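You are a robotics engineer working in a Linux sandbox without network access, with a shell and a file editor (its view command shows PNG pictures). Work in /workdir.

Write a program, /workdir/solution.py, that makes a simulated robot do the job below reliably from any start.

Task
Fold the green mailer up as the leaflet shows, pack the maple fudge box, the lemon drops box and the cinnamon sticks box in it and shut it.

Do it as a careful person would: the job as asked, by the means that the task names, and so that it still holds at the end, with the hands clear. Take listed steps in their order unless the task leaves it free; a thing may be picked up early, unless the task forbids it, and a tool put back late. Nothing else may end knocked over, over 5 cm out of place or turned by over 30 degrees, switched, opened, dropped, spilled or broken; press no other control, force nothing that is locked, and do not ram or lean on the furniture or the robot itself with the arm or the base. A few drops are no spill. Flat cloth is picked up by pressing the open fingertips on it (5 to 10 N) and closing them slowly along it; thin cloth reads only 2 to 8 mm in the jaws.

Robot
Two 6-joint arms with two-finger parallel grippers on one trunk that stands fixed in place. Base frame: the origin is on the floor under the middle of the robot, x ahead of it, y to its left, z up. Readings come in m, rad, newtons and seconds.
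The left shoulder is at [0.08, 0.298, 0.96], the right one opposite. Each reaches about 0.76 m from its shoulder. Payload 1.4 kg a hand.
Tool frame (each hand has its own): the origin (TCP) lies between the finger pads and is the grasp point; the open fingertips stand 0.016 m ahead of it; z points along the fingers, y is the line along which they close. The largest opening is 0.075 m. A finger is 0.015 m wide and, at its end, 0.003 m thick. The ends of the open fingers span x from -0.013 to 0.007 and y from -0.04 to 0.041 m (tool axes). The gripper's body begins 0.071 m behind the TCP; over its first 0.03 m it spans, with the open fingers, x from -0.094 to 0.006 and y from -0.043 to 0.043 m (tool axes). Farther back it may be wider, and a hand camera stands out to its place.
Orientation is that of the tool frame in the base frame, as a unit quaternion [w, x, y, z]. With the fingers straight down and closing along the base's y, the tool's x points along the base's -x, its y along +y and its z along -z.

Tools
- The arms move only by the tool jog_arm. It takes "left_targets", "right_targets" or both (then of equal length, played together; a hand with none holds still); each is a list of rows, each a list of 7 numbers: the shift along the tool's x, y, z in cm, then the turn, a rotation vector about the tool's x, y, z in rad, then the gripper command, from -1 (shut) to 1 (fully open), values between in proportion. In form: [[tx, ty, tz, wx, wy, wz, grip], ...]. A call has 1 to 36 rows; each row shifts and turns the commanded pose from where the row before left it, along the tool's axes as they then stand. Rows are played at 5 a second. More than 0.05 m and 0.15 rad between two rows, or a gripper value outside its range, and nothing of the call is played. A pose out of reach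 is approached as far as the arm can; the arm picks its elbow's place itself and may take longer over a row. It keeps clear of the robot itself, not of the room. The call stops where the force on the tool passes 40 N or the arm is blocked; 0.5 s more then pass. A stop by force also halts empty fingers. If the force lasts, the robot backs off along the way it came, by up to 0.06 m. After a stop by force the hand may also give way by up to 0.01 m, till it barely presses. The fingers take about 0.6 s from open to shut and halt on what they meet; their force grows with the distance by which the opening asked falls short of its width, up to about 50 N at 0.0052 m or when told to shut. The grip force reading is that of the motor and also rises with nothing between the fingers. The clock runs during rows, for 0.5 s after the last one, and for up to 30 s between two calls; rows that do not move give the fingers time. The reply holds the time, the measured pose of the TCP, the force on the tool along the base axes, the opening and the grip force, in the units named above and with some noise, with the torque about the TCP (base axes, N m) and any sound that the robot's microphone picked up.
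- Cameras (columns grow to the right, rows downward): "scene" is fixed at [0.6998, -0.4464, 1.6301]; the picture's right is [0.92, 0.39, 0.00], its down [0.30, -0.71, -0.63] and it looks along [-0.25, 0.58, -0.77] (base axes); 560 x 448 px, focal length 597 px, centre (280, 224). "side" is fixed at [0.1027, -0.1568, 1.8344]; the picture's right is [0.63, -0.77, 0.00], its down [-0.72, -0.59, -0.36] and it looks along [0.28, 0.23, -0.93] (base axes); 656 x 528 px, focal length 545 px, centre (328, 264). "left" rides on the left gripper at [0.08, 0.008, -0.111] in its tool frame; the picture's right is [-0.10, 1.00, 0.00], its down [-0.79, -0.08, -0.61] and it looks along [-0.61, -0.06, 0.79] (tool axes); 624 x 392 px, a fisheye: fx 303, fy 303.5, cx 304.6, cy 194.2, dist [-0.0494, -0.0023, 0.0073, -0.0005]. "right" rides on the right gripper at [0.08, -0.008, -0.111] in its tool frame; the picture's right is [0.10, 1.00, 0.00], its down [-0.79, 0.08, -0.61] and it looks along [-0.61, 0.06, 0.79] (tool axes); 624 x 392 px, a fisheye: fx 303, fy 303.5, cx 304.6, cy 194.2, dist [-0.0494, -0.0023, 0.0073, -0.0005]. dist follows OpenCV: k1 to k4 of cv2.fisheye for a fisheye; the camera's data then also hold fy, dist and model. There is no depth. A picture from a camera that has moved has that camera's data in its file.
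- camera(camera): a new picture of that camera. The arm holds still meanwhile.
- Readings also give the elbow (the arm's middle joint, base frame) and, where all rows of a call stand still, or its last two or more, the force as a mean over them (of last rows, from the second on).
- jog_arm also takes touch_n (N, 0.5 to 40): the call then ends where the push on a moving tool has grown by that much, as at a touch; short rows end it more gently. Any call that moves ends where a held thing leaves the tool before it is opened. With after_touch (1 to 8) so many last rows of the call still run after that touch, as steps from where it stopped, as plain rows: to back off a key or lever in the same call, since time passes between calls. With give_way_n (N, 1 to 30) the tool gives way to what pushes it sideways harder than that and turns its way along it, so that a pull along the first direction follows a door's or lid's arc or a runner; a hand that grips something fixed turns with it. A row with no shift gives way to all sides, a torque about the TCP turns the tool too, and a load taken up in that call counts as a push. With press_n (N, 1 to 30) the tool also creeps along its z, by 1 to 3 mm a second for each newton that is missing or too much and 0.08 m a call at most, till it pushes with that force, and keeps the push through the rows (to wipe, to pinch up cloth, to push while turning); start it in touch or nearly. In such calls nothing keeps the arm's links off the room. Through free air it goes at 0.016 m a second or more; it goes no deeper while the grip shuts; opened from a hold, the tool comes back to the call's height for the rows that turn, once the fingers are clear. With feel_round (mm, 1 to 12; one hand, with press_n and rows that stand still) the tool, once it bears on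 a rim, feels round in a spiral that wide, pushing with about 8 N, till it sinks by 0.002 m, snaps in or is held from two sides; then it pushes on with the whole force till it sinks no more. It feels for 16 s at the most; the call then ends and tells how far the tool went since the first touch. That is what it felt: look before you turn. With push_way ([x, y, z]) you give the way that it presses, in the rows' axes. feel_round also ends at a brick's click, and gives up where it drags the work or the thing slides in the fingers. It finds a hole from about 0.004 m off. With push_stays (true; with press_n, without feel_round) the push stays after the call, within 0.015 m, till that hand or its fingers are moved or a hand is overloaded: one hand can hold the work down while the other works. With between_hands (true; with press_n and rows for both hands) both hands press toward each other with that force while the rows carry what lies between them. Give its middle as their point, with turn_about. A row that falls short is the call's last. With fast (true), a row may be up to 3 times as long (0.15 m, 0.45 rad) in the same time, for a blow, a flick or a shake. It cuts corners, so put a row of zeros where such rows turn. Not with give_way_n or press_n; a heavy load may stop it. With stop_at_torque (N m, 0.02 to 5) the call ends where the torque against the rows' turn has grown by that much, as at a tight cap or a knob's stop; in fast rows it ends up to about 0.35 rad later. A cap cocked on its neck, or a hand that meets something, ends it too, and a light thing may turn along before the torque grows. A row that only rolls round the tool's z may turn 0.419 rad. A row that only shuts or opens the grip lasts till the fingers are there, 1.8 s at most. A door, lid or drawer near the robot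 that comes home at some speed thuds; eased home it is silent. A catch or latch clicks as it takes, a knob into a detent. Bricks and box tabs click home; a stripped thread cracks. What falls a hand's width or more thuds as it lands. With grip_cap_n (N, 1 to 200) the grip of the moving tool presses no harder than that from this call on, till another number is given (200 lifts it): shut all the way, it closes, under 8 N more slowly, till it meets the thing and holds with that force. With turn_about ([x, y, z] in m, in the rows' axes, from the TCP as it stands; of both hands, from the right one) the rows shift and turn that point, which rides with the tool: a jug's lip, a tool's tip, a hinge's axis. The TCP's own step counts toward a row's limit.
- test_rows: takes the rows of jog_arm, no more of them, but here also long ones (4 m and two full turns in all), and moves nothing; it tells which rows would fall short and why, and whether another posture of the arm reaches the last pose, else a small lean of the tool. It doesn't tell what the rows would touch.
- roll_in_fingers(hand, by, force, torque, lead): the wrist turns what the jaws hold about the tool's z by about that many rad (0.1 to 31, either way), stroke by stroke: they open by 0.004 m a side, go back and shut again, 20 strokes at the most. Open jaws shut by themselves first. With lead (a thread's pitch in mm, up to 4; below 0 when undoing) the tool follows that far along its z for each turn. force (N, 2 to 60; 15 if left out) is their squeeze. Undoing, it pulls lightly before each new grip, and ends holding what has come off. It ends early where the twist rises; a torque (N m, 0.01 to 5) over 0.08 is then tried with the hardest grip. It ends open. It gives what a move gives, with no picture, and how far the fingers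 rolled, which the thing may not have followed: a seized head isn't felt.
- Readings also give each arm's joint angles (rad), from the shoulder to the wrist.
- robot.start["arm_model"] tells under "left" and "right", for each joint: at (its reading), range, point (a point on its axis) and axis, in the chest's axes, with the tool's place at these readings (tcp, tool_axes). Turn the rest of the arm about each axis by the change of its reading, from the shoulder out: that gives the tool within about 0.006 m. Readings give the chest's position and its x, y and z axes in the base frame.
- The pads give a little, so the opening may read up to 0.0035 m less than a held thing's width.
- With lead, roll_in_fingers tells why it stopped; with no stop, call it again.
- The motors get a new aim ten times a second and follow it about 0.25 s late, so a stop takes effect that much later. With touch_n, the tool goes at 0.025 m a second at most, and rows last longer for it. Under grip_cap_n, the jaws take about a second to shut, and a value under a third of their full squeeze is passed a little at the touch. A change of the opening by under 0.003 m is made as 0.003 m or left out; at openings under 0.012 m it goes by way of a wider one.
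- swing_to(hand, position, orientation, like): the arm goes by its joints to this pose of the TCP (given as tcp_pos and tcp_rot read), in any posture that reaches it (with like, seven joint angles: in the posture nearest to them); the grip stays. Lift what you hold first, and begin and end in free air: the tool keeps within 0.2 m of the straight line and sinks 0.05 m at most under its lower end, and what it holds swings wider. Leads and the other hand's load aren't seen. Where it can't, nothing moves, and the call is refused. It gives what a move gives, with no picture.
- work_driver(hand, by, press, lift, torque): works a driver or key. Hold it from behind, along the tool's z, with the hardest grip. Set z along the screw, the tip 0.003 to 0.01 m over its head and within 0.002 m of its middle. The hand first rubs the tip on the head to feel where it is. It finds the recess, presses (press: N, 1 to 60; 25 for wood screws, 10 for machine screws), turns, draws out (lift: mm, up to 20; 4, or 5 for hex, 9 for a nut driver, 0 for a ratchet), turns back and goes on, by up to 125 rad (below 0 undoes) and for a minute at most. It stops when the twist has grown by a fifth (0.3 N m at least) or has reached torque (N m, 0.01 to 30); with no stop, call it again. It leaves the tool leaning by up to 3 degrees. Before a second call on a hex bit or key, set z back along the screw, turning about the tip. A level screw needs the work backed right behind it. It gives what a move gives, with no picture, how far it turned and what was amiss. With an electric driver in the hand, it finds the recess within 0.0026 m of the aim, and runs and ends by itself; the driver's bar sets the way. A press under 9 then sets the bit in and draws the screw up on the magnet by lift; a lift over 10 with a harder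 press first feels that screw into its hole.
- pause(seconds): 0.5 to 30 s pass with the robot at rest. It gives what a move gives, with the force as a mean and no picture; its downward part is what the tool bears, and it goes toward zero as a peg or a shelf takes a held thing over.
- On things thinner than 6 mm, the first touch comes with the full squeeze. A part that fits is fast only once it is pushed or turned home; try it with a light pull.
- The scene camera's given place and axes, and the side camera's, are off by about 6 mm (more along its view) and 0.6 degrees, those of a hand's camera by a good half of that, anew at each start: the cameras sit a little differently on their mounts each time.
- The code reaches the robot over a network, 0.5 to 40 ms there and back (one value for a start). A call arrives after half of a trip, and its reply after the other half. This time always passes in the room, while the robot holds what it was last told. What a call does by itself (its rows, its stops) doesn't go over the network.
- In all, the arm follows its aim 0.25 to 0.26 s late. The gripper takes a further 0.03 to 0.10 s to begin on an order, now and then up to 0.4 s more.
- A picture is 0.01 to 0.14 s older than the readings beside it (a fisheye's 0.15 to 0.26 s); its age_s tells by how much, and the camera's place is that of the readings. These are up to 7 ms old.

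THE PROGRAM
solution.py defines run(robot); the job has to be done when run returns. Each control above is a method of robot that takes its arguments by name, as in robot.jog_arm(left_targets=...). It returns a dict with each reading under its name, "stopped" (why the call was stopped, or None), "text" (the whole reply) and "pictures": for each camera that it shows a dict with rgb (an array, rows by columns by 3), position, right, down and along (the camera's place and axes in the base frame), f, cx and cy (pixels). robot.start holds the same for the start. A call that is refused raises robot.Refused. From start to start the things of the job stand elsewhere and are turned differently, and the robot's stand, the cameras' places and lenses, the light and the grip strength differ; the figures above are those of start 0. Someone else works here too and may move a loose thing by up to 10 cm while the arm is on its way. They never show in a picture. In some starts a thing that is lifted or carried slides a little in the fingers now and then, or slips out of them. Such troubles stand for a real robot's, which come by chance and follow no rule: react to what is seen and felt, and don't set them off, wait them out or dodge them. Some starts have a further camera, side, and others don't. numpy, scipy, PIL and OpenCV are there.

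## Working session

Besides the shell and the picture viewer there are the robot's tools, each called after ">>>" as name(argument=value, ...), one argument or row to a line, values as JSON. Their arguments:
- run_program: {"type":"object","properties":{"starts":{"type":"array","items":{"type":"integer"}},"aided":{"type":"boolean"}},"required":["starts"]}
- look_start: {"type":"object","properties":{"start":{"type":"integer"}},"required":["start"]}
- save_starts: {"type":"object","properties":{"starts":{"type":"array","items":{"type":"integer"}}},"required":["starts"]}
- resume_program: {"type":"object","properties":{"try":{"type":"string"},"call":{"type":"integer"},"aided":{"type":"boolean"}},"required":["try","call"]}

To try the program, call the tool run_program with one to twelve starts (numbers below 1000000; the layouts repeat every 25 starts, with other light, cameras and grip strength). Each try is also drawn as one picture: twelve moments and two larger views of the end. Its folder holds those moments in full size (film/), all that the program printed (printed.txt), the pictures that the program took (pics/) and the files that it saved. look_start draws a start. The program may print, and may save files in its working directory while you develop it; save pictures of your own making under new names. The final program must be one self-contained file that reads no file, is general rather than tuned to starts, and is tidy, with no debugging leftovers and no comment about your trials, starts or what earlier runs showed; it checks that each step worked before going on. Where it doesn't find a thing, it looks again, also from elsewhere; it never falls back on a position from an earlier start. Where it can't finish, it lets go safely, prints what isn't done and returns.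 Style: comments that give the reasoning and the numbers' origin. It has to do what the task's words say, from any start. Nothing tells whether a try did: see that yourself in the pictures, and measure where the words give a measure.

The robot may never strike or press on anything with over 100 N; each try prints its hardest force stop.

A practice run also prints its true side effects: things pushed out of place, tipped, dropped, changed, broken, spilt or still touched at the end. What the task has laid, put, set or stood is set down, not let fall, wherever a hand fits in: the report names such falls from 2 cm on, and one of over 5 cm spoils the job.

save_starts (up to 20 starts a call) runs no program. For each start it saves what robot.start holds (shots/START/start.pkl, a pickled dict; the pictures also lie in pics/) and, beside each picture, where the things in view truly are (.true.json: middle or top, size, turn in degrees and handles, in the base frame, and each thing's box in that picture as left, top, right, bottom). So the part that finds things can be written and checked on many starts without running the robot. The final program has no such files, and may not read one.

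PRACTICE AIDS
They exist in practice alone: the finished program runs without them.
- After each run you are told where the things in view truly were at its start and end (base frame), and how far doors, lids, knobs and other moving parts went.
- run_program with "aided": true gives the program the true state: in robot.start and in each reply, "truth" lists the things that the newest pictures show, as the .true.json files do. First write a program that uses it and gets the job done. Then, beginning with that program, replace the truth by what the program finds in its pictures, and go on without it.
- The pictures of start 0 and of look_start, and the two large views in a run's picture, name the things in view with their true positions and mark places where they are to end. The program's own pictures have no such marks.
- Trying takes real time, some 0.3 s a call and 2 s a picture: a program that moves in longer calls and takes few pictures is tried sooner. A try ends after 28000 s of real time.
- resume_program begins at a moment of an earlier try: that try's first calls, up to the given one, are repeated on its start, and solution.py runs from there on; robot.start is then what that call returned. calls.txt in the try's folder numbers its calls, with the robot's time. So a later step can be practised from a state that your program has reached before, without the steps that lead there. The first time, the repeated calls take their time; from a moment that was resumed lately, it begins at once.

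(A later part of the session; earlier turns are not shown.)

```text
truly, at the start (base frame, m): green mailer middle [0.309, 0.282, 0.751], turned -40.0 degrees; maple fudge box middle [0.546, -0.062, 0.774], turned -45.0 degrees; green mailer inside top [0.312, 0.285, 0.753], turned -40.0 degrees; lemon drops box middle [0.608, 0.0, 0.774], turned -45.0 degrees; cinnamon sticks box middle [0.67, 0.062, 0.774], turned -45.0 degrees; green mailer front wall middle [0.25, 0.212, 0.751], turned to 0.0 degrees (shut 90.0, open 0.0); green mailer back wall middle [0.368, 0.353, 0.751], turned to -0.0 degrees (shut 90.0, open 0.0); green mailer left outer wall middle [0.21, 0.365, 0.751], turned to -0.0 degrees (shut 90.0, open 0.0); green mailer left front ear middle [0.163, 0.286, 0.751], turned to -0.0 degrees (shut 90.0, open 0.0); green mailer right outer wall middle [0.408, 0.2, 0.751], turned to -0.0 degrees (shut 90.0, open 0.0); green mailer right front ear middle [0.34, 0.139, 0.751], turned to -0.0 degrees (shut 90.0, open 0.0); green mailer left back ear middle [0.279, 0.426, 0.751], turned to 0.0 degrees (shut 90.0, open 0.0); green mailer left wall top middle [0.18, 0.39, 0.751], turned to 0.0 degrees (shut 90.0, open 0.0); green mailer right back ear middle [0.456, 0.278, 0.751], turned to 0.0 degrees (shut 90.0, open 0.0); green mailer right wall top middle [0.438, 0.175, 0.751], turned to 0.0 degrees (shut 90.0, open 0.0); green mailer left inner wall middle [0.151, 0.414, 0.751], turned to 0.0 degrees (shut 90.0, open 0.0)
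truly, at the end (base frame, m): green mailer middle [0.347, 0.237, 0.751], turned -84.0 degrees; green mailer inside top [0.351, 0.237, 0.753], turned -84.0 degrees; green mailer left wall top middle [0.337, 0.327, 0.823], turned to 74.5 degrees (shut 90.0, open 0.0); green mailer left front ear middle [0.305, 0.323, 0.786], turned to 89.5 degrees (shut 90.0, open 0.0); green mailer left outer wall middle [0.336, 0.33, 0.787], turned to 89.8 degrees (shut 90.0, open 0.0); green mailer left inner wall middle [0.337, 0.323, 0.789], turned to 104.7 degrees (shut 90.0, open 0.0); green mailer left lid wing middle [0.34, 0.317, 0.794], turned to 94.6 degrees (shut 90.0, open 0.0); green mailer lid middle [0.347, 0.237, 0.82], turned to 91.5 degrees (shut 90.0, open 0.0); green mailer front wall middle [0.29, 0.231, 0.787], turned to 89.3 degrees (shut 90.0, open 0.0); green mailer back wall middle [0.402, 0.243, 0.787], turned to 90.9 degrees (shut 90.0, open 0.0); mailer leaflet middle [0.584, 0.581, 0.883], turned -42.0 degrees; green mailer right wall top middle [0.357, 0.147, 0.823], turned to 79.4 degrees (shut 90.0, open 0.0)
truly, parts that move: green mailer front wall turns from 90 (shut) to 0 (open) degrees: 0 at the start, 0 to 158.4 on the way, 89.3 at the end; green mailer back wall turns from 90 (shut) to 0 (open) degrees: -0 at the start, -0.3 to 99 on the way, 90.9 at the end; green mailer left outer wall turns from 90 (shut) to 0 (open) degrees: -0 at the start, -2.7 to 90.4 on the way, 89.8 at the end; green mailer left front ear turns from 90 (shut) to 0 (open) degrees: -0 at the start, -64.1 to 149.9 on the way, 89.5 at the end; green mailer right outer wall turns from 90 (shut) to 0 (open) degrees: -0 at the start, -3.3 to 90.4 on the way, 89.7 at the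 end; green mailer right front ear turns from 90 (shut) to 0 (open) degrees: -0 at the start, -64.1 to 152.7 on the way, 89.5 at the end; green mailer left back ear turns from 90 (shut) to 0 (open) degrees: 0 at the start, -68.1 to 149.3 on the way, 89.5 at the end; green mailer left wall top turns from 90 (shut) to 0 (open) degrees: 0 at the start, -5.8 to 85.5 on the way, 74.5 at the end
The END
calls 1230 wall 2560 cpu 153

start 60: the program ran to its end; ended at 1698 s after 1230 calls; force stops 3, the hardest at 46 N; side effects: none; picture: runs/077_start60/film.png
truly, at the start (base frame, m): green mailer middle [0.303, 0.209, 0.751], turned -48.0 degrees; maple fudge box middle [0.546, -0.133, 0.774], turned -45.0 degrees; green mailer inside top [0.306, 0.211, 0.753], turned -48.0 degrees; lemon drops box middle [0.608, -0.071, 0.774], turned -45.0 degrees; cinnamon sticks box middle [0.67, -0.009, 0.774], turned -45.0 degrees; green mailer back wall middle [0.372, 0.27, 0.751], turned to -0.0 degrees (shut 90.0, open 0.0); green mailer lid middle [0.439, 0.331, 0.751], turned to -0.0 degrees (shut 90.0, open 0.0); green mailer left back ear middle [0.294, 0.355, 0.751], turned to 0.0 degrees (shut 90.0, open 0.0); green mailer right back ear middle [0.448, 0.184, 0.751], turned to 0.0 degrees (shut 90.0, open 0.0); green mailer left outer wall middle [0.217, 0.305, 0.751], turned to -0.0 degrees (shut 90.0, open 0.0); green mailer left lid wing middle [0.366, 0.411, 0.751], turned to 0.0 degrees (shut 90.0, open 0.0); green mailer right outer wall middle [0.389, 0.113, 0.751], turned to -0.0 degrees (shut 90.0, open 0.0); green mailer right lid wing middle [0.511, 0.25, 0.751], turned to 0.0 degrees (shut 90.0, open 0.0); green mailer front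 wall middle [0.235, 0.148, 0.751], turned to 0.0 degrees (shut 90.0, open 0.0); green mailer right front ear middle [0.313, 0.063, 0.751], turned to -0.0 degrees (shut 90.0, open 0.0); green mailer left wall top middle [0.191, 0.334, 0.751], turned to 0.0 degrees (shut 90.0, open 0.0)
truly, at the end (base frame, m): green mailer middle [0.341, 0.207, 0.751], turned -79.0 degrees; green mailer left wall top middle [0.323, 0.296, 0.823], turned to 81.7 degrees (shut 90.0, open 0.0); green mailer left front ear middle [0.292, 0.289, 0.786], turned to 89.5 degrees (shut 90.0, open 0.0); green mailer left outer wall middle [0.322, 0.299, 0.787], turned to 89.7 degrees (shut 90.0, open 0.0); green mailer left lid wing middle [0.326, 0.287, 0.794], turned to 92.3 degrees (shut 90.0, open 0.0); green mailer left inner wall middle [0.323, 0.292, 0.789], turned to 97.7 degrees (shut 90.0, open 0.0); green mailer lid middle [0.341, 0.207, 0.82], turned to 91.5 degrees (shut 90.0, open 0.0); green mailer front wall middle [0.285, 0.196, 0.787], turned to 89.4 degrees (shut 90.0, open 0.0); green mailer tuck flap middle [0.288, 0.197, 0.786], turned to 88.1 degrees (shut 90.0, open 0.0); green mailer back wall middle [0.395, 0.218, 0.787], turned to 90.9 degrees (shut 90.0, open 0.0)
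truly, parts that move: green mailer back wall turns from 90 (shut) to 0 (open) degrees: -0 at the start, -0.5 to 106.2 on the way, 90.9 at the end; green mailer lid turns from 90 (shut) to 0 (open) degrees: -0 at the start, -67.3 to 91.5 on the way, 91.5 at the end; green mailer left back ear turns from 90 (shut) to 0 (open) degrees: 0 at the start, -71.6 to 146.8 on the way, 89.5 at the end; green mailer right back ear turns from 90 (shut) to 0 (open) degrees: 0 at the start, -71.6 to 156.6 on the way, 89.5 at the end; green mailer left outer wall turns from 90 (shut) to 0 (open) degrees: -0 at the start, -3 to 90.4 on the way, 89.7 at the end; green mailer left lid wing turns from 90 (shut) to 0 (open) degrees: 0 at the start, -0.2 to 156.2 on the way, 92.3 at the end; green mailer right outer wall turns from 90 (shut) to 0 (open) degrees: -0 at the start, -4.3 to 90.4 on the way, 89.7 at the end; green mailer right lid wing turns from 90 (shut) to 0 (open) degrees: 0 at the start, -16.8 to 162.8 on the way, 96.2 at the end
While folding the inner L: the edge has slipped out of the pinch.
While packing the lemon drops box: it is not where it was.
The END
calls 1230 wall 2499 cpu 155

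start 77: the program ran to its end; ended at 1901 s after 1331 calls; force stops 2, the hardest at 40 N; side effects: none; picture: runs/077_start77/film.png
truly, at the start (base frame, m): green mailer middle [0.242, 0.212, 0.751], turned -25.0 degrees; maple fudge box middle [0.44, -0.098, 0.774], turned -45.0 degrees; green mailer inside top [0.244, 0.216, 0.753], turned -25.0 degrees; lemon drops box middle [0.502, -0.035, 0.774], turned -45.0 degrees; cinnamon sticks box middle [0.564, 0.027, 0.774], turned -45.0 degrees; green mailer back wall middle [0.282, 0.296, 0.751], turned to -0.0 degrees (shut 90.0, open 0.0); green mailer right back ear middle [0.385, 0.245, 0.751], turned to 0.0 degrees (shut 90.0, open 0.0); green mailer right outer wall middle [0.359, 0.157, 0.751], turned to -0.0 degrees (shut 90.0, open 0.0); green mailer lid middle [0.32, 0.378, 0.751], turned to -0.0 degrees (shut 90.0, open 0.0); green mailer right lid wing middle [0.418, 0.331, 0.751], turned to 0.0 degrees (shut 90.0, open 0.0); green mailer right wall top middle [0.394, 0.141, 0.751], turned to 0.0 degrees (shut 90.0, open 0.0); green mailer front wall middle [0.203, 0.129, 0.751], turned to 0.0 degrees (shut 90.0, open 0.0); green mailer right front ear middle [0.308, 0.081, 0.751], turned to -0.0 degrees (shut 90.0, open 0.0); green mailer left back ear middle [0.177, 0.344, 0.751], turned to 0.0 degrees (shut 90.0, open 0.0); green mailer right inner wall middle [0.429, 0.125, 0.751], turned to 0.0 degrees (shut 90.0, open 0.0); green mailer left outer wall middle [0.126, 0.267, 0.751], turned to -0.0 degrees (shut 90.0, open 0.0)
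truly, at the end (base frame, m): green mailer left wall top middle [0.325, 0.224, 0.823], turned to 80.4 degrees (shut 90.0, open 0.0); mailer leaflet middle [0.554, 0.486, 0.883], turned -44.0 degrees; green mailer left outer wall middle [0.326, 0.227, 0.787], turned to 89.7 degrees (shut 90.0, open 0.0); green mailer left inner wall middle [0.325, 0.22, 0.789], turned to 98.9 degrees (shut 90.0, open 0.0); green mailer left lid wing middle [0.326, 0.214, 0.794], turned to 92.8 degrees (shut 90.0, open 0.0)
truly, parts that move: green mailer back wall turns from 90 (shut) to 0 (open) degrees: -0 at the start, -0.8 to 100.5 on the way, 90.9 at the end; green mailer right back ear turns from 90 (shut) to 0 (open) degrees: 0 at the start, -77.1 to 157 on the way, 89.5 at the end; green mailer right outer wall turns from 90 (shut) to 0 (open) degrees: -0 at the start, -1.8 to 90.4 on the way, 89.7 at the end; green mailer lid turns from 90 (shut) to 0 (open) degrees: -0 at the start, -68.2 to 91.5 on the way, 91.5 at the end; green mailer right lid wing turns from 90 (shut) to 0 (open) degrees: 0 at the start, -14.9 to 164 on the way, 93.7 at the end; green mailer right wall top turns from 90 (shut) to 0 (open) degrees: 0 at the start, -5.8 to 97.7 on the way, 79.8 at the end; green mailer front wall turns from 90 (shut) to 0 (open) degrees: 0 at the start, 0 to 160 on the way, 89.4 at the end; green mailer right front ear turns from 90 (shut) to 0 (open) degrees: -0 at the start, -69.4 to 158.5 on the way, 89.5 at the end
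While looking: the mailer is not to be recognised.
While moving the mailer: the mailer is not where it was.
The END
calls 1331 wall 2769 cpu 195

start 67: the program ran to its end; ended at 1477 s after 1068 calls; force stops 0; side effects: none; picture: runs/077_start67/film.png
truly, at the start (base frame, m): green mailer middle [0.339, 0.254, 0.751], turned -68.0 degrees; maple fudge box middle [0.581, -0.098, 0.774], turned -45.0 degrees; green mailer inside top [0.343, 0.256, 0.753], turned -68.0 degrees; lemon drops box middle [0.643, -0.035, 0.774], turned -45.0 degrees; cinnamon sticks box middle [0.706, 0.027, 0.774], turned -45.0 degrees; green mailer front wall middle [0.255, 0.219, 0.751], turned to 0.0 degrees (shut 90.0, open 0.0); green mailer right outer wall middle [0.389, 0.135, 0.751], turned to -0.0 degrees (shut 90.0, open 0.0); green mailer right front ear middle [0.3, 0.113, 0.751], turned to -0.0 degrees (shut 90.0, open 0.0); green mailer back wall middle [0.425, 0.289, 0.751], turned to -0.0 degrees (shut 90.0, open 0.0); green mailer right back ear middle [0.467, 0.182, 0.751], turned to 0.0 degrees (shut 90.0, open 0.0); green mailer right wall top middle [0.404, 0.099, 0.751], turned to 0.0 degrees (shut 90.0, open 0.0); green mailer left outer wall middle [0.29, 0.373, 0.751], turned to -0.0 degrees (shut 90.0, open 0.0); green mailer left front ear middle [0.212, 0.326, 0.751], turned to -0.0 degrees (shut 90.0, open 0.0); green mailer right inner wall middle [0.418, 0.064, 0.751], turned to 0.0 degrees (shut 90.0, open 0.0); green mailer left back ear middle [0.379, 0.395, 0.751], turned to 0.0 degrees (shut 90.0, open 0.0); green mailer left wall top middle [0.275, 0.409, 0.751], turned to 0.0 degrees (shut 90.0, open 0.0)
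truly, at the end (base frame, m): green mailer left wall top middle [0.337, 0.299, 0.823], turned to 80.7 degrees (shut 90.0, open 0.0); green mailer left outer wall middle [0.337, 0.303, 0.787], turned to 89.7 degrees (shut 90.0, open 0.0); green mailer left lid wing middle [0.34, 0.291, 0.794], turned to 91.0 degrees (shut 90.0, open 0.0); green mailer left inner wall middle [0.337, 0.296, 0.789], turned to 98.6 degrees (shut 90.0, open 0.0); green mailer lid middle [0.341, 0.209, 0.82], turned to 91.5 degrees (shut 90.0, open 0.0); green mailer front wall middle [0.283, 0.207, 0.787], turned to 89.3 degrees (shut 90.0, open 0.0); green mailer tuck flap middle [0.287, 0.208, 0.786], turned to 88.1 degrees (shut 90.0, open 0.0); green mailer back wall middle [0.396, 0.211, 0.787], turned to 90.9 degrees (shut 90.0, open 0.0)
truly, parts that move: green mailer front wall turns from 90 (shut) to 0 (open) degrees: 0 at the start, 0 to 159 on the way, 89.3 at the end; green mailer right outer wall turns from 90 (shut) to 0 (open) degrees: -0 at the start, -3.4 to 90.4 on the way, 89.7 at the end; green mailer right front ear turns from 90 (shut) to 0 (open) degrees: -0 at the start, -64.1 to 151.3 on the way, 89.5 at the end; green mailer back wall turns from 90 (shut) to 0 (open) degrees: -0 at the start, -0.2 to 92.1 on the way, 90.9 at the end; green mailer right back ear turns from 90 (shut) to 0 (open) degrees: 0 at the start, -76.6 to 159.4 on the way, 89.5 at the end; green mailer right wall top turns from 90 (shut) to 0 (open) degrees: 0 at the start, -5.9 to 98.2 on the way, 80 at the end; green mailer left outer wall turns from 90 (shut) to 0 (open) degrees: -0 at the start, -2.6 to 90.4 on the way, 89.7 at the end; green mailer left front ear turns from 90 (shut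) to 0 (open) degrees: -0 at the start, -64.1 to 146.2 on the way, 89.5 at the end
The END
calls 1068 wall 2227 cpu 122

start 79: the program ran to its end; ended at 1673 s after 1204 calls; force stops 1, the hardest at 40 N; side effects: none; picture: runs/077_start79/film.png
truly, at the start (base frame, m): green mailer middle [0.417, -0.141, 0.751], turned -80.0 degrees; maple fudge box middle [0.342, -0.53, 0.774], turned -90.0 degrees; green mailer inside top [0.421, -0.141, 0.753], turned -80.0 degrees; lemon drops box middle [0.43, -0.53, 0.774], turned -90.0 degrees; cinnamon sticks box middle [0.518, -0.53, 0.774], turned -90.0 degrees; green mailer left front ear middle [0.308, -0.043, 0.751], turned to -0.0 degrees (shut 90.0, open 0.0); green mailer front wall middle [0.327, -0.157, 0.751], turned to 0.0 degrees (shut 90.0, open 0.0); green mailer left outer wall middle [0.395, -0.014, 0.751], turned to -0.0 degrees (shut 90.0, open 0.0); green mailer left wall top middle [0.388, 0.024, 0.751], turned to 0.0 degrees (shut 90.0, open 0.0); green mailer left inner wall middle [0.382, 0.062, 0.751], turned to 0.0 degrees (shut 90.0, open 0.0); green mailer left back ear middle [0.487, -0.012, 0.751], turned to 0.0 degrees (shut 90.0, open 0.0); green mailer right front ear middle [0.347, -0.27, 0.751], turned to -0.0 degrees (shut 90.0, open 0.0); green mailer right inner wall middle [0.452, -0.344, 0.751], turned to 0.0 degrees (shut 90.0, open 0.0); presents board middle [0.43, -0.53, 0.758], turned -90.0 degrees; green mailer back wall middle [0.508, -0.126, 0.751], turned to -0.0 degrees (shut 90.0, open 0.0); green mailer right wall top middle [0.446, -0.307, 0.751], turned to 0.0 degrees (shut 90.0, open 0.0)
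truly, at the end (base frame, m): blue gym shorts middle [0.47, 0.498, 0.785], its own corners (two of the hem, then the upper outer ends) [[0.501, 0.541, 0.755], [0.403, 0.521, 0.755], [0.404, 0.559, 0.774], [0.48, 0.608, 0.756]], the middle of its top edge [0.384, 0.496, 0.807], 21% lying open; presents board middle [0.43, -0.53, 0.758], turned -90.0 degrees; shallow washing basket middle [0.46, 0.49, 0.772], turned 0.0 degrees; green mailer right wall top middle [0.352, -0.178, 0.823], turned to 82.7 degrees (shut 90.0, open 0.0)
truly, parts that move: green mailer left front ear turns from 90 (shut) to 0 (open) degrees: -0 at the start, -58.4 to 145 on the way, 89.5 at the end; green mailer front wall turns from 90 (shut) to 0 (open) degrees: 0 at the start, 0 to 156.5 on the way, 89.4 at the end; green mailer left outer wall turns from 90 (shut) to 0 (open) degrees: -0 at the start, -5.8 to 90.4 on the way, 89.7 at the end; green mailer left wall top turns from 90 (shut) to 0 (open) degrees: 0 at the start, -5.9 to 98.2 on the way, 80 at the end; green mailer left inner wall turns from 90 (shut) to 0 (open) degrees: 0 at the start, 0 to 110.4 on the way, 99.3 at the end; green mailer left back ear turns from 90 (shut) to 0 (open) degrees: 0 at the start, -76.3 to 149.2 on the way, 89.5 at the end; green mailer right front ear turns from 90 (shut) to 0 (open) degrees: -0 at the start, -58.4 to 155.5 on the way, 89.5 at the end; green mailer right inner wall turns from 90 (shut) to 0 (open) degrees: 0 at the start, -0.3 to 119.3 on the way, 96.7 at the end
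While folding the front: the edge has slipped out of the pinch.
The END
calls 1204 wall 2539 cpu 187

start 84: the program ran to its end; ended at 1741 s after 1238 calls; force stops 1, the hardest at 41 N; side effects: none; picture: runs/077_start84/film.png
truly, at the start (base frame, m): green mailer middle [0.317, 0.04, 0.751], turned -82.0 degrees; maple fudge box middle [0.242, -0.38, 0.774], turned -90.0 degrees; green mailer inside top [0.321, 0.04, 0.753], turned -82.0 degrees; lemon drops box middle [0.33, -0.38, 0.774], turned -90.0 degrees; cinnamon sticks box middle [0.418, -0.38, 0.774], turned -90.0 degrees; green mailer front wall middle [0.226, 0.027, 0.751], turned to 0.0 degrees (shut 90.0, open 0.0); green mailer right front ear middle [0.244, -0.087, 0.751], turned to -0.0 degrees (shut 90.0, open 0.0); green mailer right outer wall middle [0.335, -0.088, 0.751], turned to -0.0 degrees (shut 90.0, open 0.0); green mailer right wall top middle [0.341, -0.126, 0.751], turned to 0.0 degrees (shut 90.0, open 0.0); green mailer back wall middle [0.409, 0.053, 0.751], turned to -0.0 degrees (shut 90.0, open 0.0); green mailer right back ear middle [0.423, -0.061, 0.751], turned to 0.0 degrees (shut 90.0, open 0.0); green mailer left front ear middle [0.211, 0.141, 0.751], turned to -0.0 degrees (shut 90.0, open 0.0); green mailer right inner wall middle [0.346, -0.164, 0.751], turned to 0.0 degrees (shut 90.0, open 0.0); green mailer left outer wall middle [0.299, 0.168, 0.751], turned to -0.0 degrees (shut 90.0, open 0.0); green mailer left back ear middle [0.391, 0.167, 0.751], turned to 0.0 degrees (shut 90.0, open 0.0); green mailer left wall top middle [0.294, 0.206, 0.751], turned to 0.0 degrees (shut 90.0, open 0.0)
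truly, at the end (base frame, m): blue gym shorts middle [0.37, 0.648, 0.785], its own corners (two of the hem, then the upper outer ends) [[0.401, 0.691, 0.755], [0.303, 0.671, 0.755], [0.304, 0.709, 0.774], [0.38, 0.758, 0.756]], the middle of its top edge [0.284, 0.646, 0.807], 21% lying open; presents board middle [0.33, -0.38, 0.758], turned -90.0 degrees; shallow washing basket middle [0.36, 0.64, 0.772], turned 0.0 degrees; green mailer left wall top middle [0.324, 0.235, 0.823], turned to 80.0 degrees (shut 90.0, open 0.0); green mailer left outer wall middle [0.325, 0.238, 0.787], turned to 89.7 degrees (shut 90.0, open 0.0); green mailer left inner wall middle [0.324, 0.231, 0.789], turned to 99.3 degrees (shut 90.0, open 0.0); green mailer left lid wing middle [0.325, 0.223, 0.794], turned to 97.9 degrees (shut 90.0, open 0.0); green mailer lid middle [0.315, 0.145, 0.82], turned to 91.5 degrees (shut 90.0, open 0.0)
truly, parts that move: green mailer front wall turns from 90 (shut) to 0 (open) degrees: 0 at the start, 0 to 159.4 on the way, 89.3 at the end; green mailer right front ear turns from 90 (shut) to 0 (open) degrees: -0 at the start, -67.8 to 155.1 on the way, 89.5 at the end; green mailer right outer wall turns from 90 (shut) to 0 (open) degrees: -0 at the start, -1.3 to 90.4 on the way, 89.7 at the end; green mailer right wall top turns from 90 (shut) to 0 (open) degrees: 0 at the start, -5.7 to 98.2 on the way, 79.2 at the end; green mailer back wall turns from 90 (shut) to 0 (open) degrees: -0 at the start, -0.1 to 92.3 on the way, 91.1 at the end; green mailer right back ear turns from 90 (shut) to 0 (open) degrees: 0 at the start, -77.9 to 155.5 on the way, 89.5 at the end; green mailer left front ear turns from 90 (shut) to 0 (open) degrees: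 -0 at the start, -67.8 to 146.4 on the way, 89.5 at the end; green mailer right inner wall turns from 90 (shut) to 0 (open) degrees: 0 at the start, -0.1 to 120.5 on the way, 100.1 at the end
While folding the back: the edge has slipped out of the pinch.
While folding the back: the edge has slipped out of the pinch.
The END
calls 1238 wall 2683 cpu 218

start 86: the program ran to its end; ended at 1590 s after 1160 calls; force stops 1, the hardest at 40 N; side effects: none; picture: runs/077_start86/film.png
truly, at the start (base frame, m): green mailer middle [0.431, -0.176, 0.751], turned -81.0 degrees; maple fudge box middle [0.342, -0.53, 0.774], turned -90.0 degrees; green mailer inside top [0.435, -0.175, 0.753], turned -81.0 degrees; lemon drops box middle [0.43, -0.53, 0.774], turned -90.0 degrees; cinnamon sticks box middle [0.518, -0.53, 0.774], turned -90.0 degrees; green mailer left front ear middle [0.323, -0.077, 0.751], turned to -0.0 degrees (shut 90.0, open 0.0); green mailer right front ear middle [0.36, -0.304, 0.751], turned to -0.0 degrees (shut 90.0, open 0.0); green mailer left wall top middle [0.404, -0.01, 0.751], turned to 0.0 degrees (shut 90.0, open 0.0); green mailer left inner wall middle [0.397, 0.028, 0.751], turned to 0.0 degrees (shut 90.0, open 0.0); green mailer left outer wall middle [0.41, -0.048, 0.751], turned to -0.0 degrees (shut 90.0, open 0.0); green mailer right inner wall middle [0.464, -0.379, 0.751], turned to 0.0 degrees (shut 90.0, open 0.0); green mailer right wall top middle [0.458, -0.341, 0.751], turned to 0.0 degrees (shut 90.0, open 0.0); presents board middle [0.43, -0.53, 0.758], turned -90.0 degrees; green mailer right outer wall middle [0.452, -0.303, 0.751], turned to -0.0 degrees (shut 90.0, open 0.0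); green mailer front wall middle [0.34, -0.19, 0.751], turned to 0.0 degrees (shut 90.0, open 0.0); green mailer left back ear middle [0.502, -0.047, 0.751], turned to 0.0 degrees (shut 90.0, open 0.0)
truly, at the end (base frame, m): presents board middle [0.43, -0.53, 0.758], turned -90.0 degrees; blue gym shorts middle [0.47, 0.498, 0.785], its own corners (two of the hem, then the upper outer ends) [[0.501, 0.541, 0.755], [0.403, 0.521, 0.755], [0.404, 0.559, 0.774], [0.48, 0.608, 0.756]], the middle of its top edge [0.384, 0.496, 0.807], 21% lying open; shallow washing basket middle [0.46, 0.49, 0.772], turned 0.0 degrees
truly, parts that move: green mailer left front ear turns from 90 (shut) to 0 (open) degrees: -0 at the start, -56.3 to 143.3 on the way, 89.5 at the end; green mailer right front ear turns from 90 (shut) to 0 (open) degrees: -0 at the start, -56.3 to 157.6 on the way, 89.5 at the end; green mailer left wall top turns from 90 (shut) to 0 (open) degrees: 0 at the start, -5.8 to 98.2 on the way, 81.3 at the end; green mailer left inner wall turns from 90 (shut) to 0 (open) degrees: 0 at the start, -0.1 to 110.6 on the way, 98.1 at the end; green mailer left outer wall turns from 90 (shut) to 0 (open) degrees: -0 at the start, -3.6 to 90.4 on the way, 89.7 at the end; green mailer right inner wall turns from 90 (shut) to 0 (open) degrees: 0 at the start, 0 to 119.3 on the way, 96.2 at the end; green mailer right wall top turns from 90 (shut) to 0 (open) degrees: 0 at the start, -5.6 to 98.3 on the way, 83.2 at the end; green mailer right outer wall turns from 90 (shut) to 0 (open) degrees: -0 at the start, -1.5 to 90.4 on the way, 89.7 at the end
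While folding the inner L: the edge has slipped out of the pinch.
While folding the back: the edge has slipped out of the pinch.
The END
calls 1160 wall 2342 cpu 130

start 94: the program ran to its end; ended at 1849 s after 1327 calls; force stops 0; side effects: none; picture: runs/077_start94/film.png
truly, at the start (base frame, m): green mailer middle [0.283, 0.173, 0.751], turned -41.0 degrees; maple fudge box middle [0.475, -0.133, 0.774], turned -45.0 degrees; green mailer inside top [0.285, 0.176, 0.753], turned -41.0 degrees; lemon drops box middle [0.537, -0.071, 0.774], turned -45.0 degrees; cinnamon sticks box middle [0.6, -0.009, 0.774], turned -45.0 degrees; green mailer back wall middle [0.344, 0.242, 0.751], turned to -0.0 degrees (shut 90.0, open 0.0); green mailer left back ear middle [0.256, 0.317, 0.751], turned to 0.0 degrees (shut 90.0, open 0.0); green mailer lid middle [0.403, 0.31, 0.751], turned to -0.0 degrees (shut 90.0, open 0.0); green mailer right back ear middle [0.429, 0.165, 0.751], turned to 0.0 degrees (shut 90.0, open 0.0); green mailer left outer wall middle [0.186, 0.258, 0.751], turned to -0.0 degrees (shut 90.0, open 0.0); green mailer left lid wing middle [0.322, 0.381, 0.751], turned to 0.0 degrees (shut 90.0, open 0.0); green mailer right outer wall middle [0.379, 0.087, 0.751], turned to -0.0 degrees (shut 90.0, open 0.0); green mailer right lid wing middle [0.484, 0.238, 0.751], turned to 0.0 degrees (shut 90.0, open 0.0); green mailer front wall middle [0.222, 0.104, 0.751], turned to 0.0 degrees (shut 90.0, open 0.0); green mailer left wall top middle [0.157, 0.284, 0.751], turned to 0.0 degrees (shut 90.0, open 0.0); green mailer right wall top middle [0.408, 0.062, 0.751], turned to 0.0 degrees (shut 90.0, open 0.0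)
truly, at the end (base frame, m): green mailer left wall top middle [0.304, 0.173, 0.823], turned to 81.0 degrees (shut 90.0, open 0.0); green mailer left outer wall middle [0.303, 0.176, 0.787], turned to 89.7 degrees (shut 90.0, open 0.0); green mailer left inner wall middle [0.306, 0.169, 0.789], turned to 98.3 degrees (shut 90.0, open 0.0); green mailer left lid wing middle [0.31, 0.165, 0.794], turned to 93.5 degrees (shut 90.0, open 0.0)
truly, parts that move: green mailer back wall turns from 90 (shut) to 0 (open) degrees: -0 at the start, -0.2 to 91.9 on the way, 90.9 at the end; green mailer left back ear turns from 90 (shut) to 0 (open) degrees: 0 at the start, -76.3 to 143.1 on the way, 89.5 at the end; green mailer lid turns from 90 (shut) to 0 (open) degrees: -0 at the start, -68.1 to 91.5 on the way, 91.5 at the end; green mailer right back ear turns from 90 (shut) to 0 (open) degrees: 0 at the start, -76.3 to 158.2 on the way, 89.5 at the end; green mailer left outer wall turns from 90 (shut) to 0 (open) degrees: -0 at the start, -2.8 to 90.4 on the way, 89.7 at the end; green mailer left lid wing turns from 90 (shut) to 0 (open) degrees: 0 at the start, 0 to 159.5 on the way, 93.5 at the end; green mailer right outer wall turns from 90 (shut) to 0 (open) degrees: -0 at the start, -2.3 to 90.4 on the way, 89.7 at the end; green mailer right lid wing turns from 90 (shut) to 0 (open) degrees: 0 at the start, -15.8 to 161.7 on the way, 94.4 at the end
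While packing the lemon drops box: it is not where it was.
While packing the cinnamon sticks box: it is not where it was.
The END
calls 1327 wall 2705 cpu 179

start 88: the program ran to its end; ended at 1734 s after 1247 calls; force stops 1, the hardest at 40 N; side effects: none; picture: runs/077_start88/film.png
truly, at the start (base frame, m): green mailer middle [0.28, 0.19, 0.751], turned -17.0 degrees; maple fudge box middle [0.475, -0.133, 0.774], turned -45.0 degrees; green mailer inside top [0.281, 0.194, 0.753], turned -17.0 degrees; lemon drops box middle [0.537, -0.071, 0.774], turned -45.0 degrees; cinnamon sticks box middle [0.6, -0.009, 0.774], turned -45.0 degrees; green mailer front wall middle [0.253, 0.103, 0.751], turned to 0.0 degrees (shut 90.0, open 0.0); green mailer right outer wall middle [0.403, 0.153, 0.751], turned to -0.0 degrees (shut 90.0, open 0.0); green mailer right front ear middle [0.364, 0.07, 0.751], turned to -0.0 degrees (shut 90.0, open 0.0); green mailer back wall middle [0.307, 0.279, 0.751], turned to -0.0 degrees (shut 90.0, open 0.0); green mailer right back ear middle [0.417, 0.244, 0.751], turned to 0.0 degrees (shut 90.0, open 0.0); green mailer right wall top middle [0.441, 0.142, 0.751], turned to 0.0 degrees (shut 90.0, open 0.0); green mailer left front ear middle [0.143, 0.137, 0.751], turned to -0.0 degrees (shut 90.0, open 0.0); green mailer left outer wall middle [0.157, 0.228, 0.751], turned to -0.0 degrees (shut 90.0, open 0.0); green mailer left back ear middle [0.196, 0.311, 0.751], turned to 0.0 degrees (shut 90.0, open 0.0); green mailer right inner wall middle [0.477, 0.13, 0.751], turned to 0.0 degrees (shut 90.0, open 0.0); green mailer left wall top middle [0.119, 0.239, 0.751], turned to 0.0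 degrees (shut 90.0, open 0.0)
truly, at the end (base frame, m): green mailer middle [0.331, 0.106, 0.751], turned -69.0 degrees; green mailer left wall top middle [0.3, 0.19, 0.823], turned to 79.0 degrees (shut 90.0, open 0.0); green mailer left outer wall middle [0.298, 0.193, 0.787], turned to 89.7 degrees (shut 90.0, open 0.0); green mailer left inner wall middle [0.301, 0.187, 0.789], turned to 100.3 degrees (shut 90.0, open 0.0)
truly, parts that move: green mailer front wall turns from 90 (shut) to 0 (open) degrees: 0 at the start, 0 to 160.2 on the way, 89.4 at the end; green mailer right outer wall turns from 90 (shut) to 0 (open) degrees: -0 at the start, -2.9 to 90.4 on the way, 89.7 at the end; green mailer right front ear turns from 90 (shut) to 0 (open) degrees: -0 at the start, -69 to 155.6 on the way, 89.5 at the end; green mailer back wall turns from 90 (shut) to 0 (open) degrees: -0 at the start, -0.1 to 106.8 on the way, 90.9 at the end; green mailer right back ear turns from 90 (shut) to 0 (open) degrees: 0 at the start, -72.9 to 150.6 on the way, 89.5 at the end; green mailer right wall top turns from 90 (shut) to 0 (open) degrees: 0 at the start, -5.6 to 98.2 on the way, 80.9 at the end; green mailer left front ear turns from 90 (shut) to 0 (open) degrees: -0 at the start, -69 to 146.8 on the way, 89.5 at the end; green mailer left outer wall turns from 90 (shut) to 0 (open) degrees: -0 at the start, -6 to 90.4 on the way, 89.7 at the end
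While packing the maple fudge box: it is not where it was.
The END
calls 1247 wall 2624 cpu 174
```

View /workdir/runs/077_start97/film.png

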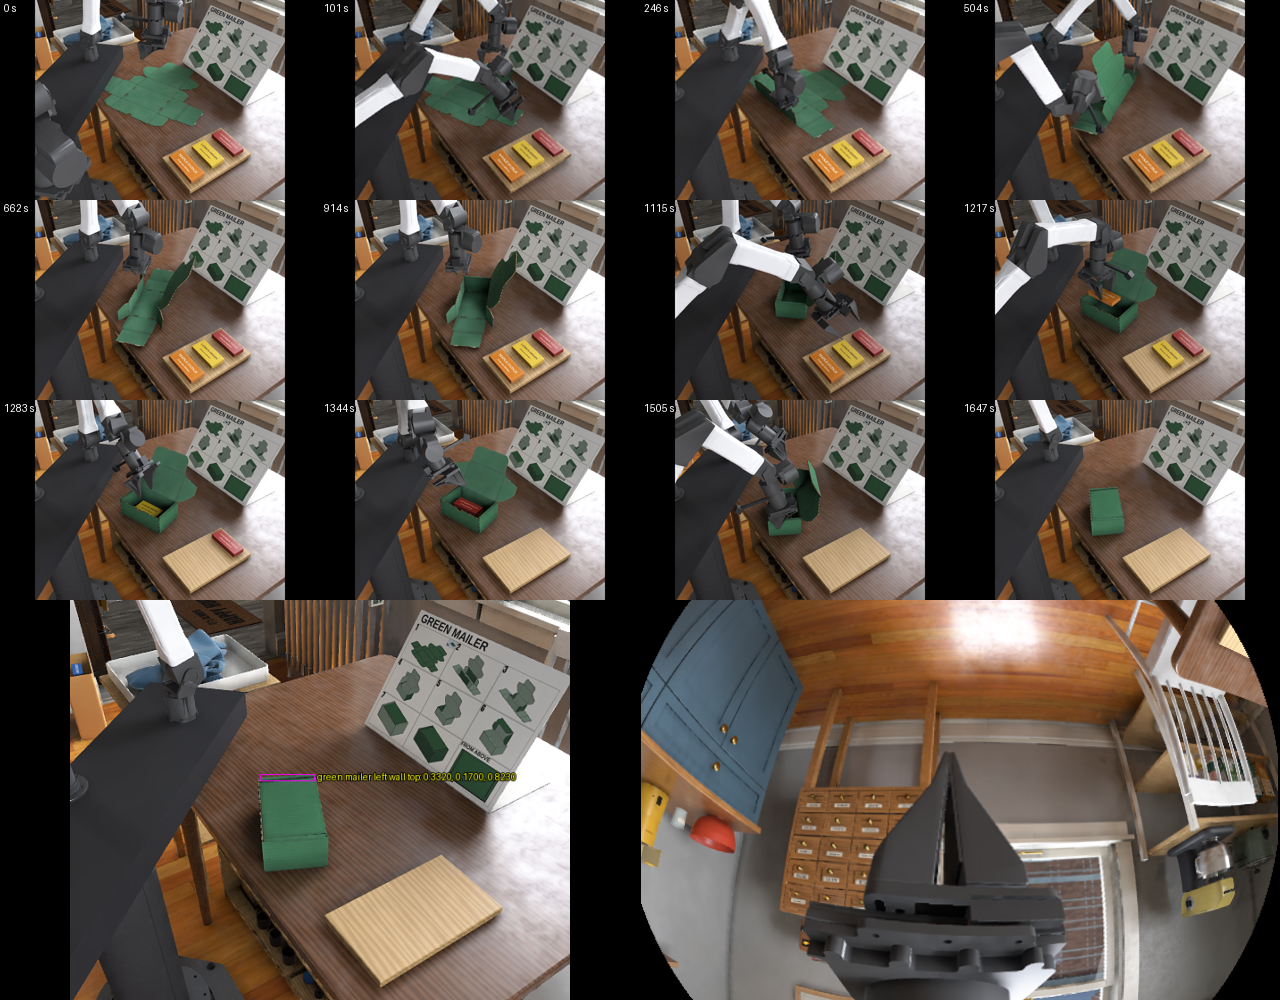

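```bash
cd /workdir && cat src/head.txt mkf.py && cat src/c_shape.py src/d_mailer.py src/j_shut.py
```

```text
"""Folds the green mailer, packs the three boxes in it and shuts it.

The mailer is modelled as rigid panels joined by creases. One Kalman filter holds its place and crease angles, the
cameras' mounting errors and the errors of the arms' readings; it is fed by fitting the model's edges to pictures.
Each fold is a stroke that is planned with the model, for reach and clearance, carried out, and then looked at; it
is repeated until the crease stays folded. Where the arms cannot reach a stroke, they slide the mailer over the table.

Lengths are in m and angles in rad, except that places on the mailer are given in mm and crease angles in degrees.
"""
# builds the final file: python mkf.py [out]
import glob,sys,ast,re
out=sys.argv[1] if len(sys.argv)>1 else 'solution.py'
L=[]
for f in sorted(glob.glob('src/[a-w]_*.py')):
    L+=[l for l in open(f).read().split('\n')[:-1] if not l.endswith('#D') and 'self.note(' not in l]
s=open('src/head.txt').read()+'\n'.join(L)+'\n'
s=re.sub(r'\n\n\n+(    def )',r'\n\n\1',s); s=re.sub(r'\n{4,}','\n\n\n',s)
ast.parse(s); open(out,'w').write(s); print(len(s.split('\n')),'lines')


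# ------------------------------------------------------- the robot's shape
# Measured on pictures that one hand took of the other (mm, tool axes). A finger is a
# fin: at each depth behind its tip it has a thickness and reaches that far to -x.
TIP = 0.016
FIN = np.array([[0, 2.5, -5], [5, 4, -9], [10, 5, -13], [20, 8, -23], [30, 11, -33], [40, 14, -43],
                [50, 17.5, -54], [60, 21, -70], [70, 25, -94], [85, 25, -94]])
FINGER = np.array([[x, y, 16 - depth] for depth, thick, back in FIN
                   for x in np.linspace(6, back, 2 + int(depth // 18)) for y in (0, thick)]) / 1000
FINGER_EDGES = np.array([[x, y, 16 - depth] for depth in np.arange(0, 70, 2.5)
                         for x in (6, np.interp(depth, FIN[:, 0], FIN[:, 2]))
                         for y in (0, np.interp(depth, FIN[:, 0], FIN[:, 1]))]) / 1000
RAIL = np.array([[-96, -58, -71], [9, 58, -55]]) / 1000    # the plate and racks that the fingers run on
RAIL_POINTS = np.array([[x, y, z] for x in np.linspace(*RAIL[:, 0], 4) for y in np.linspace(*RAIL[:, 1], 5) for z in RAIL[:, 2]])
HAND_BALLS = np.array([[x, y, -84, 16] for x in (-8, -44, -80) for y in (-30, 0, 30)]
                      + [[-44, 0, z, 32] for z in (-115, -145, -175, -200)] + [[-78, 0, -118, 22]]
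                      + [[15, 0, -100, 9], [35, 0, -103, 9], [55, 0, -105, 9], [84, 0, -114, 21]]) / 1000


def finger_points(p, R, opening):
    both = np.vstack([(FINGER + opening / 2 * Y) * [1, side, 1] for side in (1, -1)])
    return p[..., None, :] + both @ np.swapaxes(R, -1, -2)


def hand_corners(p, R, opening):
    """Enough points of the fingers and their rail to keep them off large things."""
    half = np.array([[x, y, 16 - depth] for depth, y, back in FIN[[0, 2, 3, 4]] for x in (6, back)] + [[-62, 19, -39]]) / 1000 + opening / 2 * Y
    half = np.vstack([half, np.array([[x, 58, z] for x in (9, -43, -96) for z in (-55, -71)]) / 1000])
    return p[..., None, :] + np.vstack([half, half * [1, -1, 1]]) @ np.swapaxes(R, -1, -2)


def arm_balls(hand, q):
    """Balls that cover the hand's body, the wrist motors and the two long links."""
    p, R, at, axes = forward(hand, q)
    shoulder, elbow, wrist, roll = (at[..., i, :] for i in range(1, 5))
    across, hinge = axes[..., 3, :], axes[..., 4, :]
    balls = [(roll + 0.045 * hinge, 0.034), (roll + 0.072 * hinge, 0.036), (wrist + 0.05 * hinge, 0.036),
             (wrist + 0.012 * across, 0.038), (wrist - 0.012 * across, 0.038)]
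    balls += [(elbow + k * (wrist - elbow), r) for k, r in ((0, 0.05), (0.2, 0.055), (0.4, 0.045), (0.6, 0.04), (0.8, 0.038))]
    balls += [(shoulder + k * (elbow - shoulder), 0.042) for k in (0.4, 0.7)]
    centres = np.concatenate([p[..., None, :] + HAND_BALLS[:, :3] @ np.swapaxes(R, -1, -2),
                              np.stack([c for c, _ in balls], -2)], -2)
    return centres, np.r_[HAND_BALLS[:, 3], [r for _, r in balls]]


def box_gap(points, low, high, origin=0 * Z, axes=np.eye(3), steep=1.0):
    """Signed distance from points to a box; heights count so many times."""
    d = np.abs(axes.T @ points.reshape(-1, 3).T - (origin @ axes + np.add(low, high) / 2)[:, None]) - np.subtract(high, low)[:, None] / 2
    d[2] *= steep
    inside = np.minimum(d.max(0), 0)
    np.maximum(d, 0, out=d)
    return (np.sqrt(np.einsum('ij,ij->j', d, d)) + inside).reshape(points.shape[:-1])


# -------------------------------------------------------------- the mailer
# The blank's cut, measured on hand-camera pictures (mm; x to its right, y to its lid).
# Each panel: its parent, a point of its crease, the way it points, and its outline.
TABLE, CARD, WALL = 0.75, 0.003, 0.0097
SIDES = {'L': -1, 'R': 1}


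def cut_blank():
    def both(half):
        return half + [(-x, y) for x, y in half[::-1]]
    ear = [(90, 59), (140, 59), (143, 62), (143, 109.5), (118, 123.7), (90, 125)]
    wing = [(82, 128.5), (99.3, 134.1), (113.5, 142.8), (129.3, 157.7), (144.4, 177), (144.4, 209.6), (82, 231.8)]
    cut = {'floor': (None, (0, 0), (0, 1), both([(93.3, -56.6), (93.3, 56.6)])),
           'front': ('floor', (0, -56.6), (0, -1), both([(90, -127.5), (90, -56.6)])),
           'back': ('floor', (0, 56.6), (0, 1), both([(90, 56.6), (90, 127.4)])),
           'lid': ('back', (0, 127.4), (0, 1), both([(82, 127.4), (82, 237)])),
           'tuck': ('lid', (0, 237), (0, 1), both([(77.7, 237), (77.7, 279), (74.5, 291), (65.7, 299.9), (53.7, 303.1)]))}
    for side, s in SIDES.items():
        for name, parent, at, outline in (
                ('front ear', 'front', 90, [(x, -y) for x, y in ear]), ('back ear', 'back', 90, ear),
                ('wing', 'lid', 82, wing),
                ('outer', 'floor', 93.3, [(93.3, -58.2), (164.3, -58.2), (164.3, 58.2), (93.3, 58.2)]),
                ('top', 'outer ' + side, 164.3, [(164.3, -54), (171, -54), (171, 54), (164.3, 54)]),
                ('inner', 'top ' + side, 171, [(171, -54), (240.7, -51), (240.7, 51), (171, 54)])):
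            cut[f'{name} {side}'] = (parent, (s * at, 0), (s, 0), [(s * x, y) for x, y in outline])
    return cut


class Panel:
    def __init__(self, parent, crease, way, outline):
        self.parent, self.crease, self.way = parent, np.r_[crease, 0] / 1000, np.r_[way, 0.0]
        self.axis = np.cross(self.way, Z)
        self.corners = np.c_[outline, np.zeros(len(outline))] / 1000
        self.edges = np.roll(self.corners, -1, 0) - self.corners
        self.middle = self.corners.mean(0)
        normals = unit(np.cross(self.edges, Z))
        self.normals = normals * np.sign(dot(normals, self.corners - self.middle))[:, None]
        self.limits = dot(self.normals, self.corners)
        self.rim = np.vstack([a + e * np.arange(0, 1, 1 / np.ceil(np.linalg.norm(e) / 0.008))[:, None]
                              for a, e in zip(self.corners, self.edges)])

    def outside(self, flat):
        return (self.normals @ flat.reshape(-1, 3).T - self.limits[:, None]).max(0).reshape(flat.shape[:-1])


PANELS = {name: Panel(*v) for name, v in cut_blank().items()}
CREASES = list(PANELS)[1:]
INDEX = {name: 6 + k for k, name in enumerate(CREASES)}
SUBTREE = {name: [name] for name in PANELS}    # each panel with all that hangs on it
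for _name in CREASES[::-1]:
    SUBTREE[PANELS[_name].parent] += SUBTREE[_name]
TRAY = np.array([0.096, 0.06, 0.075])    # half length, half width and height with the walls up


class Mailer:
    """Its state: the floor's shift and turn (x, y, z, tilt, tilt, yaw) and each crease's angle."""

    def __init__(self, state):
        self.state = np.array(state, float)
        self.yaw, self.place = self.state[5], self.state[[0, 1, 5]]
        self.axes = turn(self.yaw * Z)
        self.origin = np.r_[self.state[:2], TABLE]
        self.frames = {'floor': (turn([*self.state[3:5], 0]) @ self.axes, self.origin + (self.state[2] + CARD / 2) * Z)}
        for name in CREASES:
            panel = PANELS[name]
            R, t = self.frames[panel.parent]
            folded = R @ turn(panel.axis * self.state[INDEX[name]])
            self.frames[name] = folded, t + (R - folded) @ panel.crease

    def angle(self, name):
        return self.state[INDEX[name]] / DEG

    def flat(self):
        """No wall stands up yet that could serve as a handle."""
        return self.angle('front') < 50

    def bent(self, angles):
        state = self.state.copy()
        for name, angle in angles.items():
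            state[INDEX[name]] = angle * DEG
        return Mailer(state)

    def placed(self, place=(0, 0, 0)):
        """The same shape, level on the table at another x, y and yaw; at zero, in its own frame."""
        return Mailer([*place[:2], 0, 0, 0, place[2], *self.state[6:]])

    def at(self, x, y, z):
        """A point given in mm from the floor's middle, z from the table."""
        return self.origin + self.axes @ [x, y, z] / 1000

    def on(self, name, x, y, z=0):
        """A point of a panel, given in mm as on the flat blank, z from the card's middle."""
        R, t = self.frames[name]
        return t + R @ [x, y, z] / 1000

    def way(self, name):
        return self.frames[name][0] @ PANELS[name].way

    def face(self, name):
        """The normal of the panel's inner face, which is up on the flat blank."""
        return self.frames[name][0][:, 2]

    def hinge(self, name):
        return self.frames[name][0] @ PANELS[name].axis

    def gap(self, points, names):
        columns = points.reshape(-1, 3).T
        gap = np.full(columns.shape[1], 1.0)
        for name in names:
            (R, t), panel = self.frames[name], PANELS[name]
            ways = np.vstack([panel.normals, Z]) @ R.T
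            d = ways @ columns - (ways @ t + np.r_[panel.limits, 0])[:, None]
            a, b = d[:-1].max(0), np.abs(d[-1]) - CARD / 2
            gap = np.minimum(gap, np.sqrt(np.maximum(a, 0) ** 2 + np.maximum(b, 0) ** 2) + np.minimum(np.maximum(a, b), 0))
        return gap.reshape(points.shape[:-1])

    def rims(self, names=PANELS):
        return np.vstack([PANELS[name].rim @ self.frames[name][0].T + self.frames[name][1] for name in names])


# ---------------------------------------------------------------- shutting
def tuck_jobs(m, peak, lean=-62):
    """The jaws take the tuck flap by its edge and fold it; the lid goes back meanwhile, which spares the wrist."""
    jobs, now = [], m.angle('lid')
    for across, first in itertools.product((-75, -60, -45, -30, 30, 45, 60, 75), (10, 35)):
        x, y = np.sign(across) * min(1.5 * abs(across), 30 + abs(across) / 2, 62), np.interp(abs(across), [0, 60, 90], [287, 282, 272])

        def at(a, lid, opening=CARD):
            return gripping(m.bent({'tuck': a, 'lid': lid}), 'tuck', x, y, opening)
        start, end = at(first, now, 0.06).but(point=m.on('tuck', x, y), mailer=m), at(kept(peak), -kept(-lean), 0.06)
        arc = [at(a, np.interp(a, [first, peak], [now, lean])) for a in np.linspace(first, peak, 7)]
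        steps = [start.but(back=0.045, touch=()), start, start.but(opening=CARD, shut=True), *arc,
                 at((peak + kept(peak)) / 2, (lean - kept(-lean)) / 2), end.but(opening=CARD, shut=True), end, end.but(back=0.045)]
        options = np.array([tool_axes(turn(-across * DEG * Z) @ -Y, way * Z) for way in (1, -1)])
        jobs.append(Job(steps, options, 0 * Z, 0.00005 * first))
    return jobs


def wing_jobs(m, side, peak):
    """The side of a finger ploughs a wing in by its edge, where the lever is longest; the hand turns along, and the lid gives way to and fro."""
    s, name, lid = SIDES[side], 'wing ' + side, m.angle('lid')
    options = np.array([hand_axes([-np.sin(inward * DEG), np.cos(inward * DEG), -np.tan(pitch * DEG)], Z, s) @ turn(roll * DEG * Z)
                        for inward in (54, 62, 70) for pitch in (28, 38, 48) for roll in range(0, 360, 20)])
    options = options[(s * options[:, 0, 0] < 0.35) & (s * (turn(-s * 55 * DEG * Z) @ options)[:, 0, 0] < 0.2)]    # a finger's sloping back would catch on the edge

    def at(a, gives=None):
        turned, yields = (np.interp(a, (0, 20, 55, 85, 110, 160), values) for values in ((0, 0, 35, 55, 55, 55), (0, 14, 12, 3, -5, -12)))
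        return pushing(m.bent({name: a, 'lid': lid + (yields if gives is None else gives)}), name, s * 144, 186, swing=turn(-s * turned * DEG * Z))
    now, rest = m.angle(name), kept(peak)
    arc = [at(a) for a in np.linspace(now, peak, 2 + int((peak - now) / 20))]
    start, end = at(now - 12).but(mailer=m, aside=s * 0.01 * X, touch=()), at(rest, -4).but(aside=s * 0.018 * X, touch=())
    steps = [start.but(back=0.03, aside=s * 0.025 * X), start, *arc, at((peak + rest) / 2, -8), at(rest, -4), end, end.but(back=0.045)]
    return [Job(steps, options, SHUT_TIP - 0.028 * Z, 0.003 * options[:, 2, 2] ** 2 + 0.002 * np.abs(options[:, 1, 2]))]


def front_wall_jobs(m):
    """A wall that still leans out may be bent upright by the grip, which keeps the hand off the trunk."""
    options, jobs, now = family(Z, range(-50, 51, 10), [0], Y), [], m.angle('front')
    for x, bend in itertools.product((-50, 50), {0, max(0, 92 - now) * (now < 82)}):
        down = gripping(m.bent({'front': now + bend}), 'front', x, -114, force=-6 * Z)
        around = down.but(opening=0.03 + 0.0016 * bend, force=0 * Z, shut=False, mailer=m)
        jobs.append(Job([around.but(point=down.point + 0.055 * down.mailer.way('front'), touch=()), around, down], options, 0 * Z,
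                        0.003 * np.abs(options[:, 0, 2]) + 0.0002 * bend))
    return jobs


def side_wall_jobs(m):
    return [job for side in SIDES if m.angle('outer ' + side) > 80 for job in wall_jobs(m, side)]


def handle_jobs(m):
    return side_wall_jobs(m) + front_wall_jobs(m)


def drag_jobs(m):
    """Where no wall serves as a handle, card that lies flat is dragged under pressing fingertips."""
    spots = [(0, 0), (-130, 0), (130, 0), (0, 92), (0, 190), (200, 0), (-200, 0)]
    return press_jobs(m, [spot for spot in spots if m.gap(m.at(*spot, 1.5), PANELS) < 0.003])


def tucked(m):
    """From 58 degrees on, the tuck flap is behind the front wall and holds the lid."""
    return m.angle('lid') > 58 and m.angle('tuck') > 80


def shut_jobs(m):
    """The front finger of the open hand draws the lid forward by the tuck and folds that in; the rear finger then presses the lid down.

    Early on, the tuck would spring out of the thumb notch, so the jaws let it go in small steps while the lid is kept down."""
    options, lid, tuck = family(Y, range(-30, 31, 10), [0]), m.angle('lid'), m.angle('tuck')

    def at(lid, tuck, squeeze=0.0, opening=None, press=0.0):
        bent, swing = m.bent({'lid': lid, 'tuck': tuck}), turn(np.interp(lid, (-38, 35, 70, 90), (5, 12, 21, 12)) * DEG * X)
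        front, rear = bent.on('tuck', 0, np.interp(lid, (48, 58, 70), (279, 275, 267)), -1.5), bent.on('lid', 0, 200, -1.5)
        if opening is None:
            across = (rear - front) @ bent.face('lid') / (swing @ Y @ bent.face('lid'))
            return Step(front, FULL_OPEN + squeeze * (across - FULL_OPEN), bent, ('tuck', 'lid', 'front'), swing=swing, force=-press * Z)
        return Step(rear - opening * swing @ Y, opening, bent, ('tuck', 'lid', 'front'), swing=swing)
    down = [at(a, b, opening=mm / 1000) for a, b, mm in ((72, 108, 48), (73, 104, 52), (74, 102, 56), (75, 100, 60), (77, 98, 65),
                                                         (80, 96, 70), (85, 93, 75), (90, 90, 75))]
    down.append(down[-1].but(aside=-0.009 * Z, mailer=None))    # card and arm give; the lid is to come to its stop
    if tucked(m):
        start = at(min(lid, 85) - 10, tuck, opening=FULL_OPEN).but(mailer=m, touch=())
        arc = [at(a, 90, opening=FULL_OPEN) for a in np.linspace(min(lid, 85), 90, 3)] + down[-1:]
    else:
        first = np.clip(lid, 5, 35)    # a lid that has been down before stands farther forward
        start = at(lid, tuck - 18).but(mailer=m, touch=())
        arc = [at(a, b, squeeze, press=press) for a, b, squeeze, press in (
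            (lid, tuck, 0, 0), ((lid + first) / 2, (tuck + 88) / 2, 0, 0), (first, 88, 0, 0), ((first + 35) / 2, 98, 0.5, 0),
            (35, 110, 1, 1), (48, 114, 1, 3), (58, 114, 1, 4), (70, 112, 1, 4), (71, 112, 1, 2), (72, 112, 1, 0))] + down
    steps = [start.but(back=0.04), start, *arc, down[-2].but(back=0.06)]
    return [Job(steps, options, finger_tips(options, -Y) + lowest_corner(options), 0.00005 * from_upright(options))]
```

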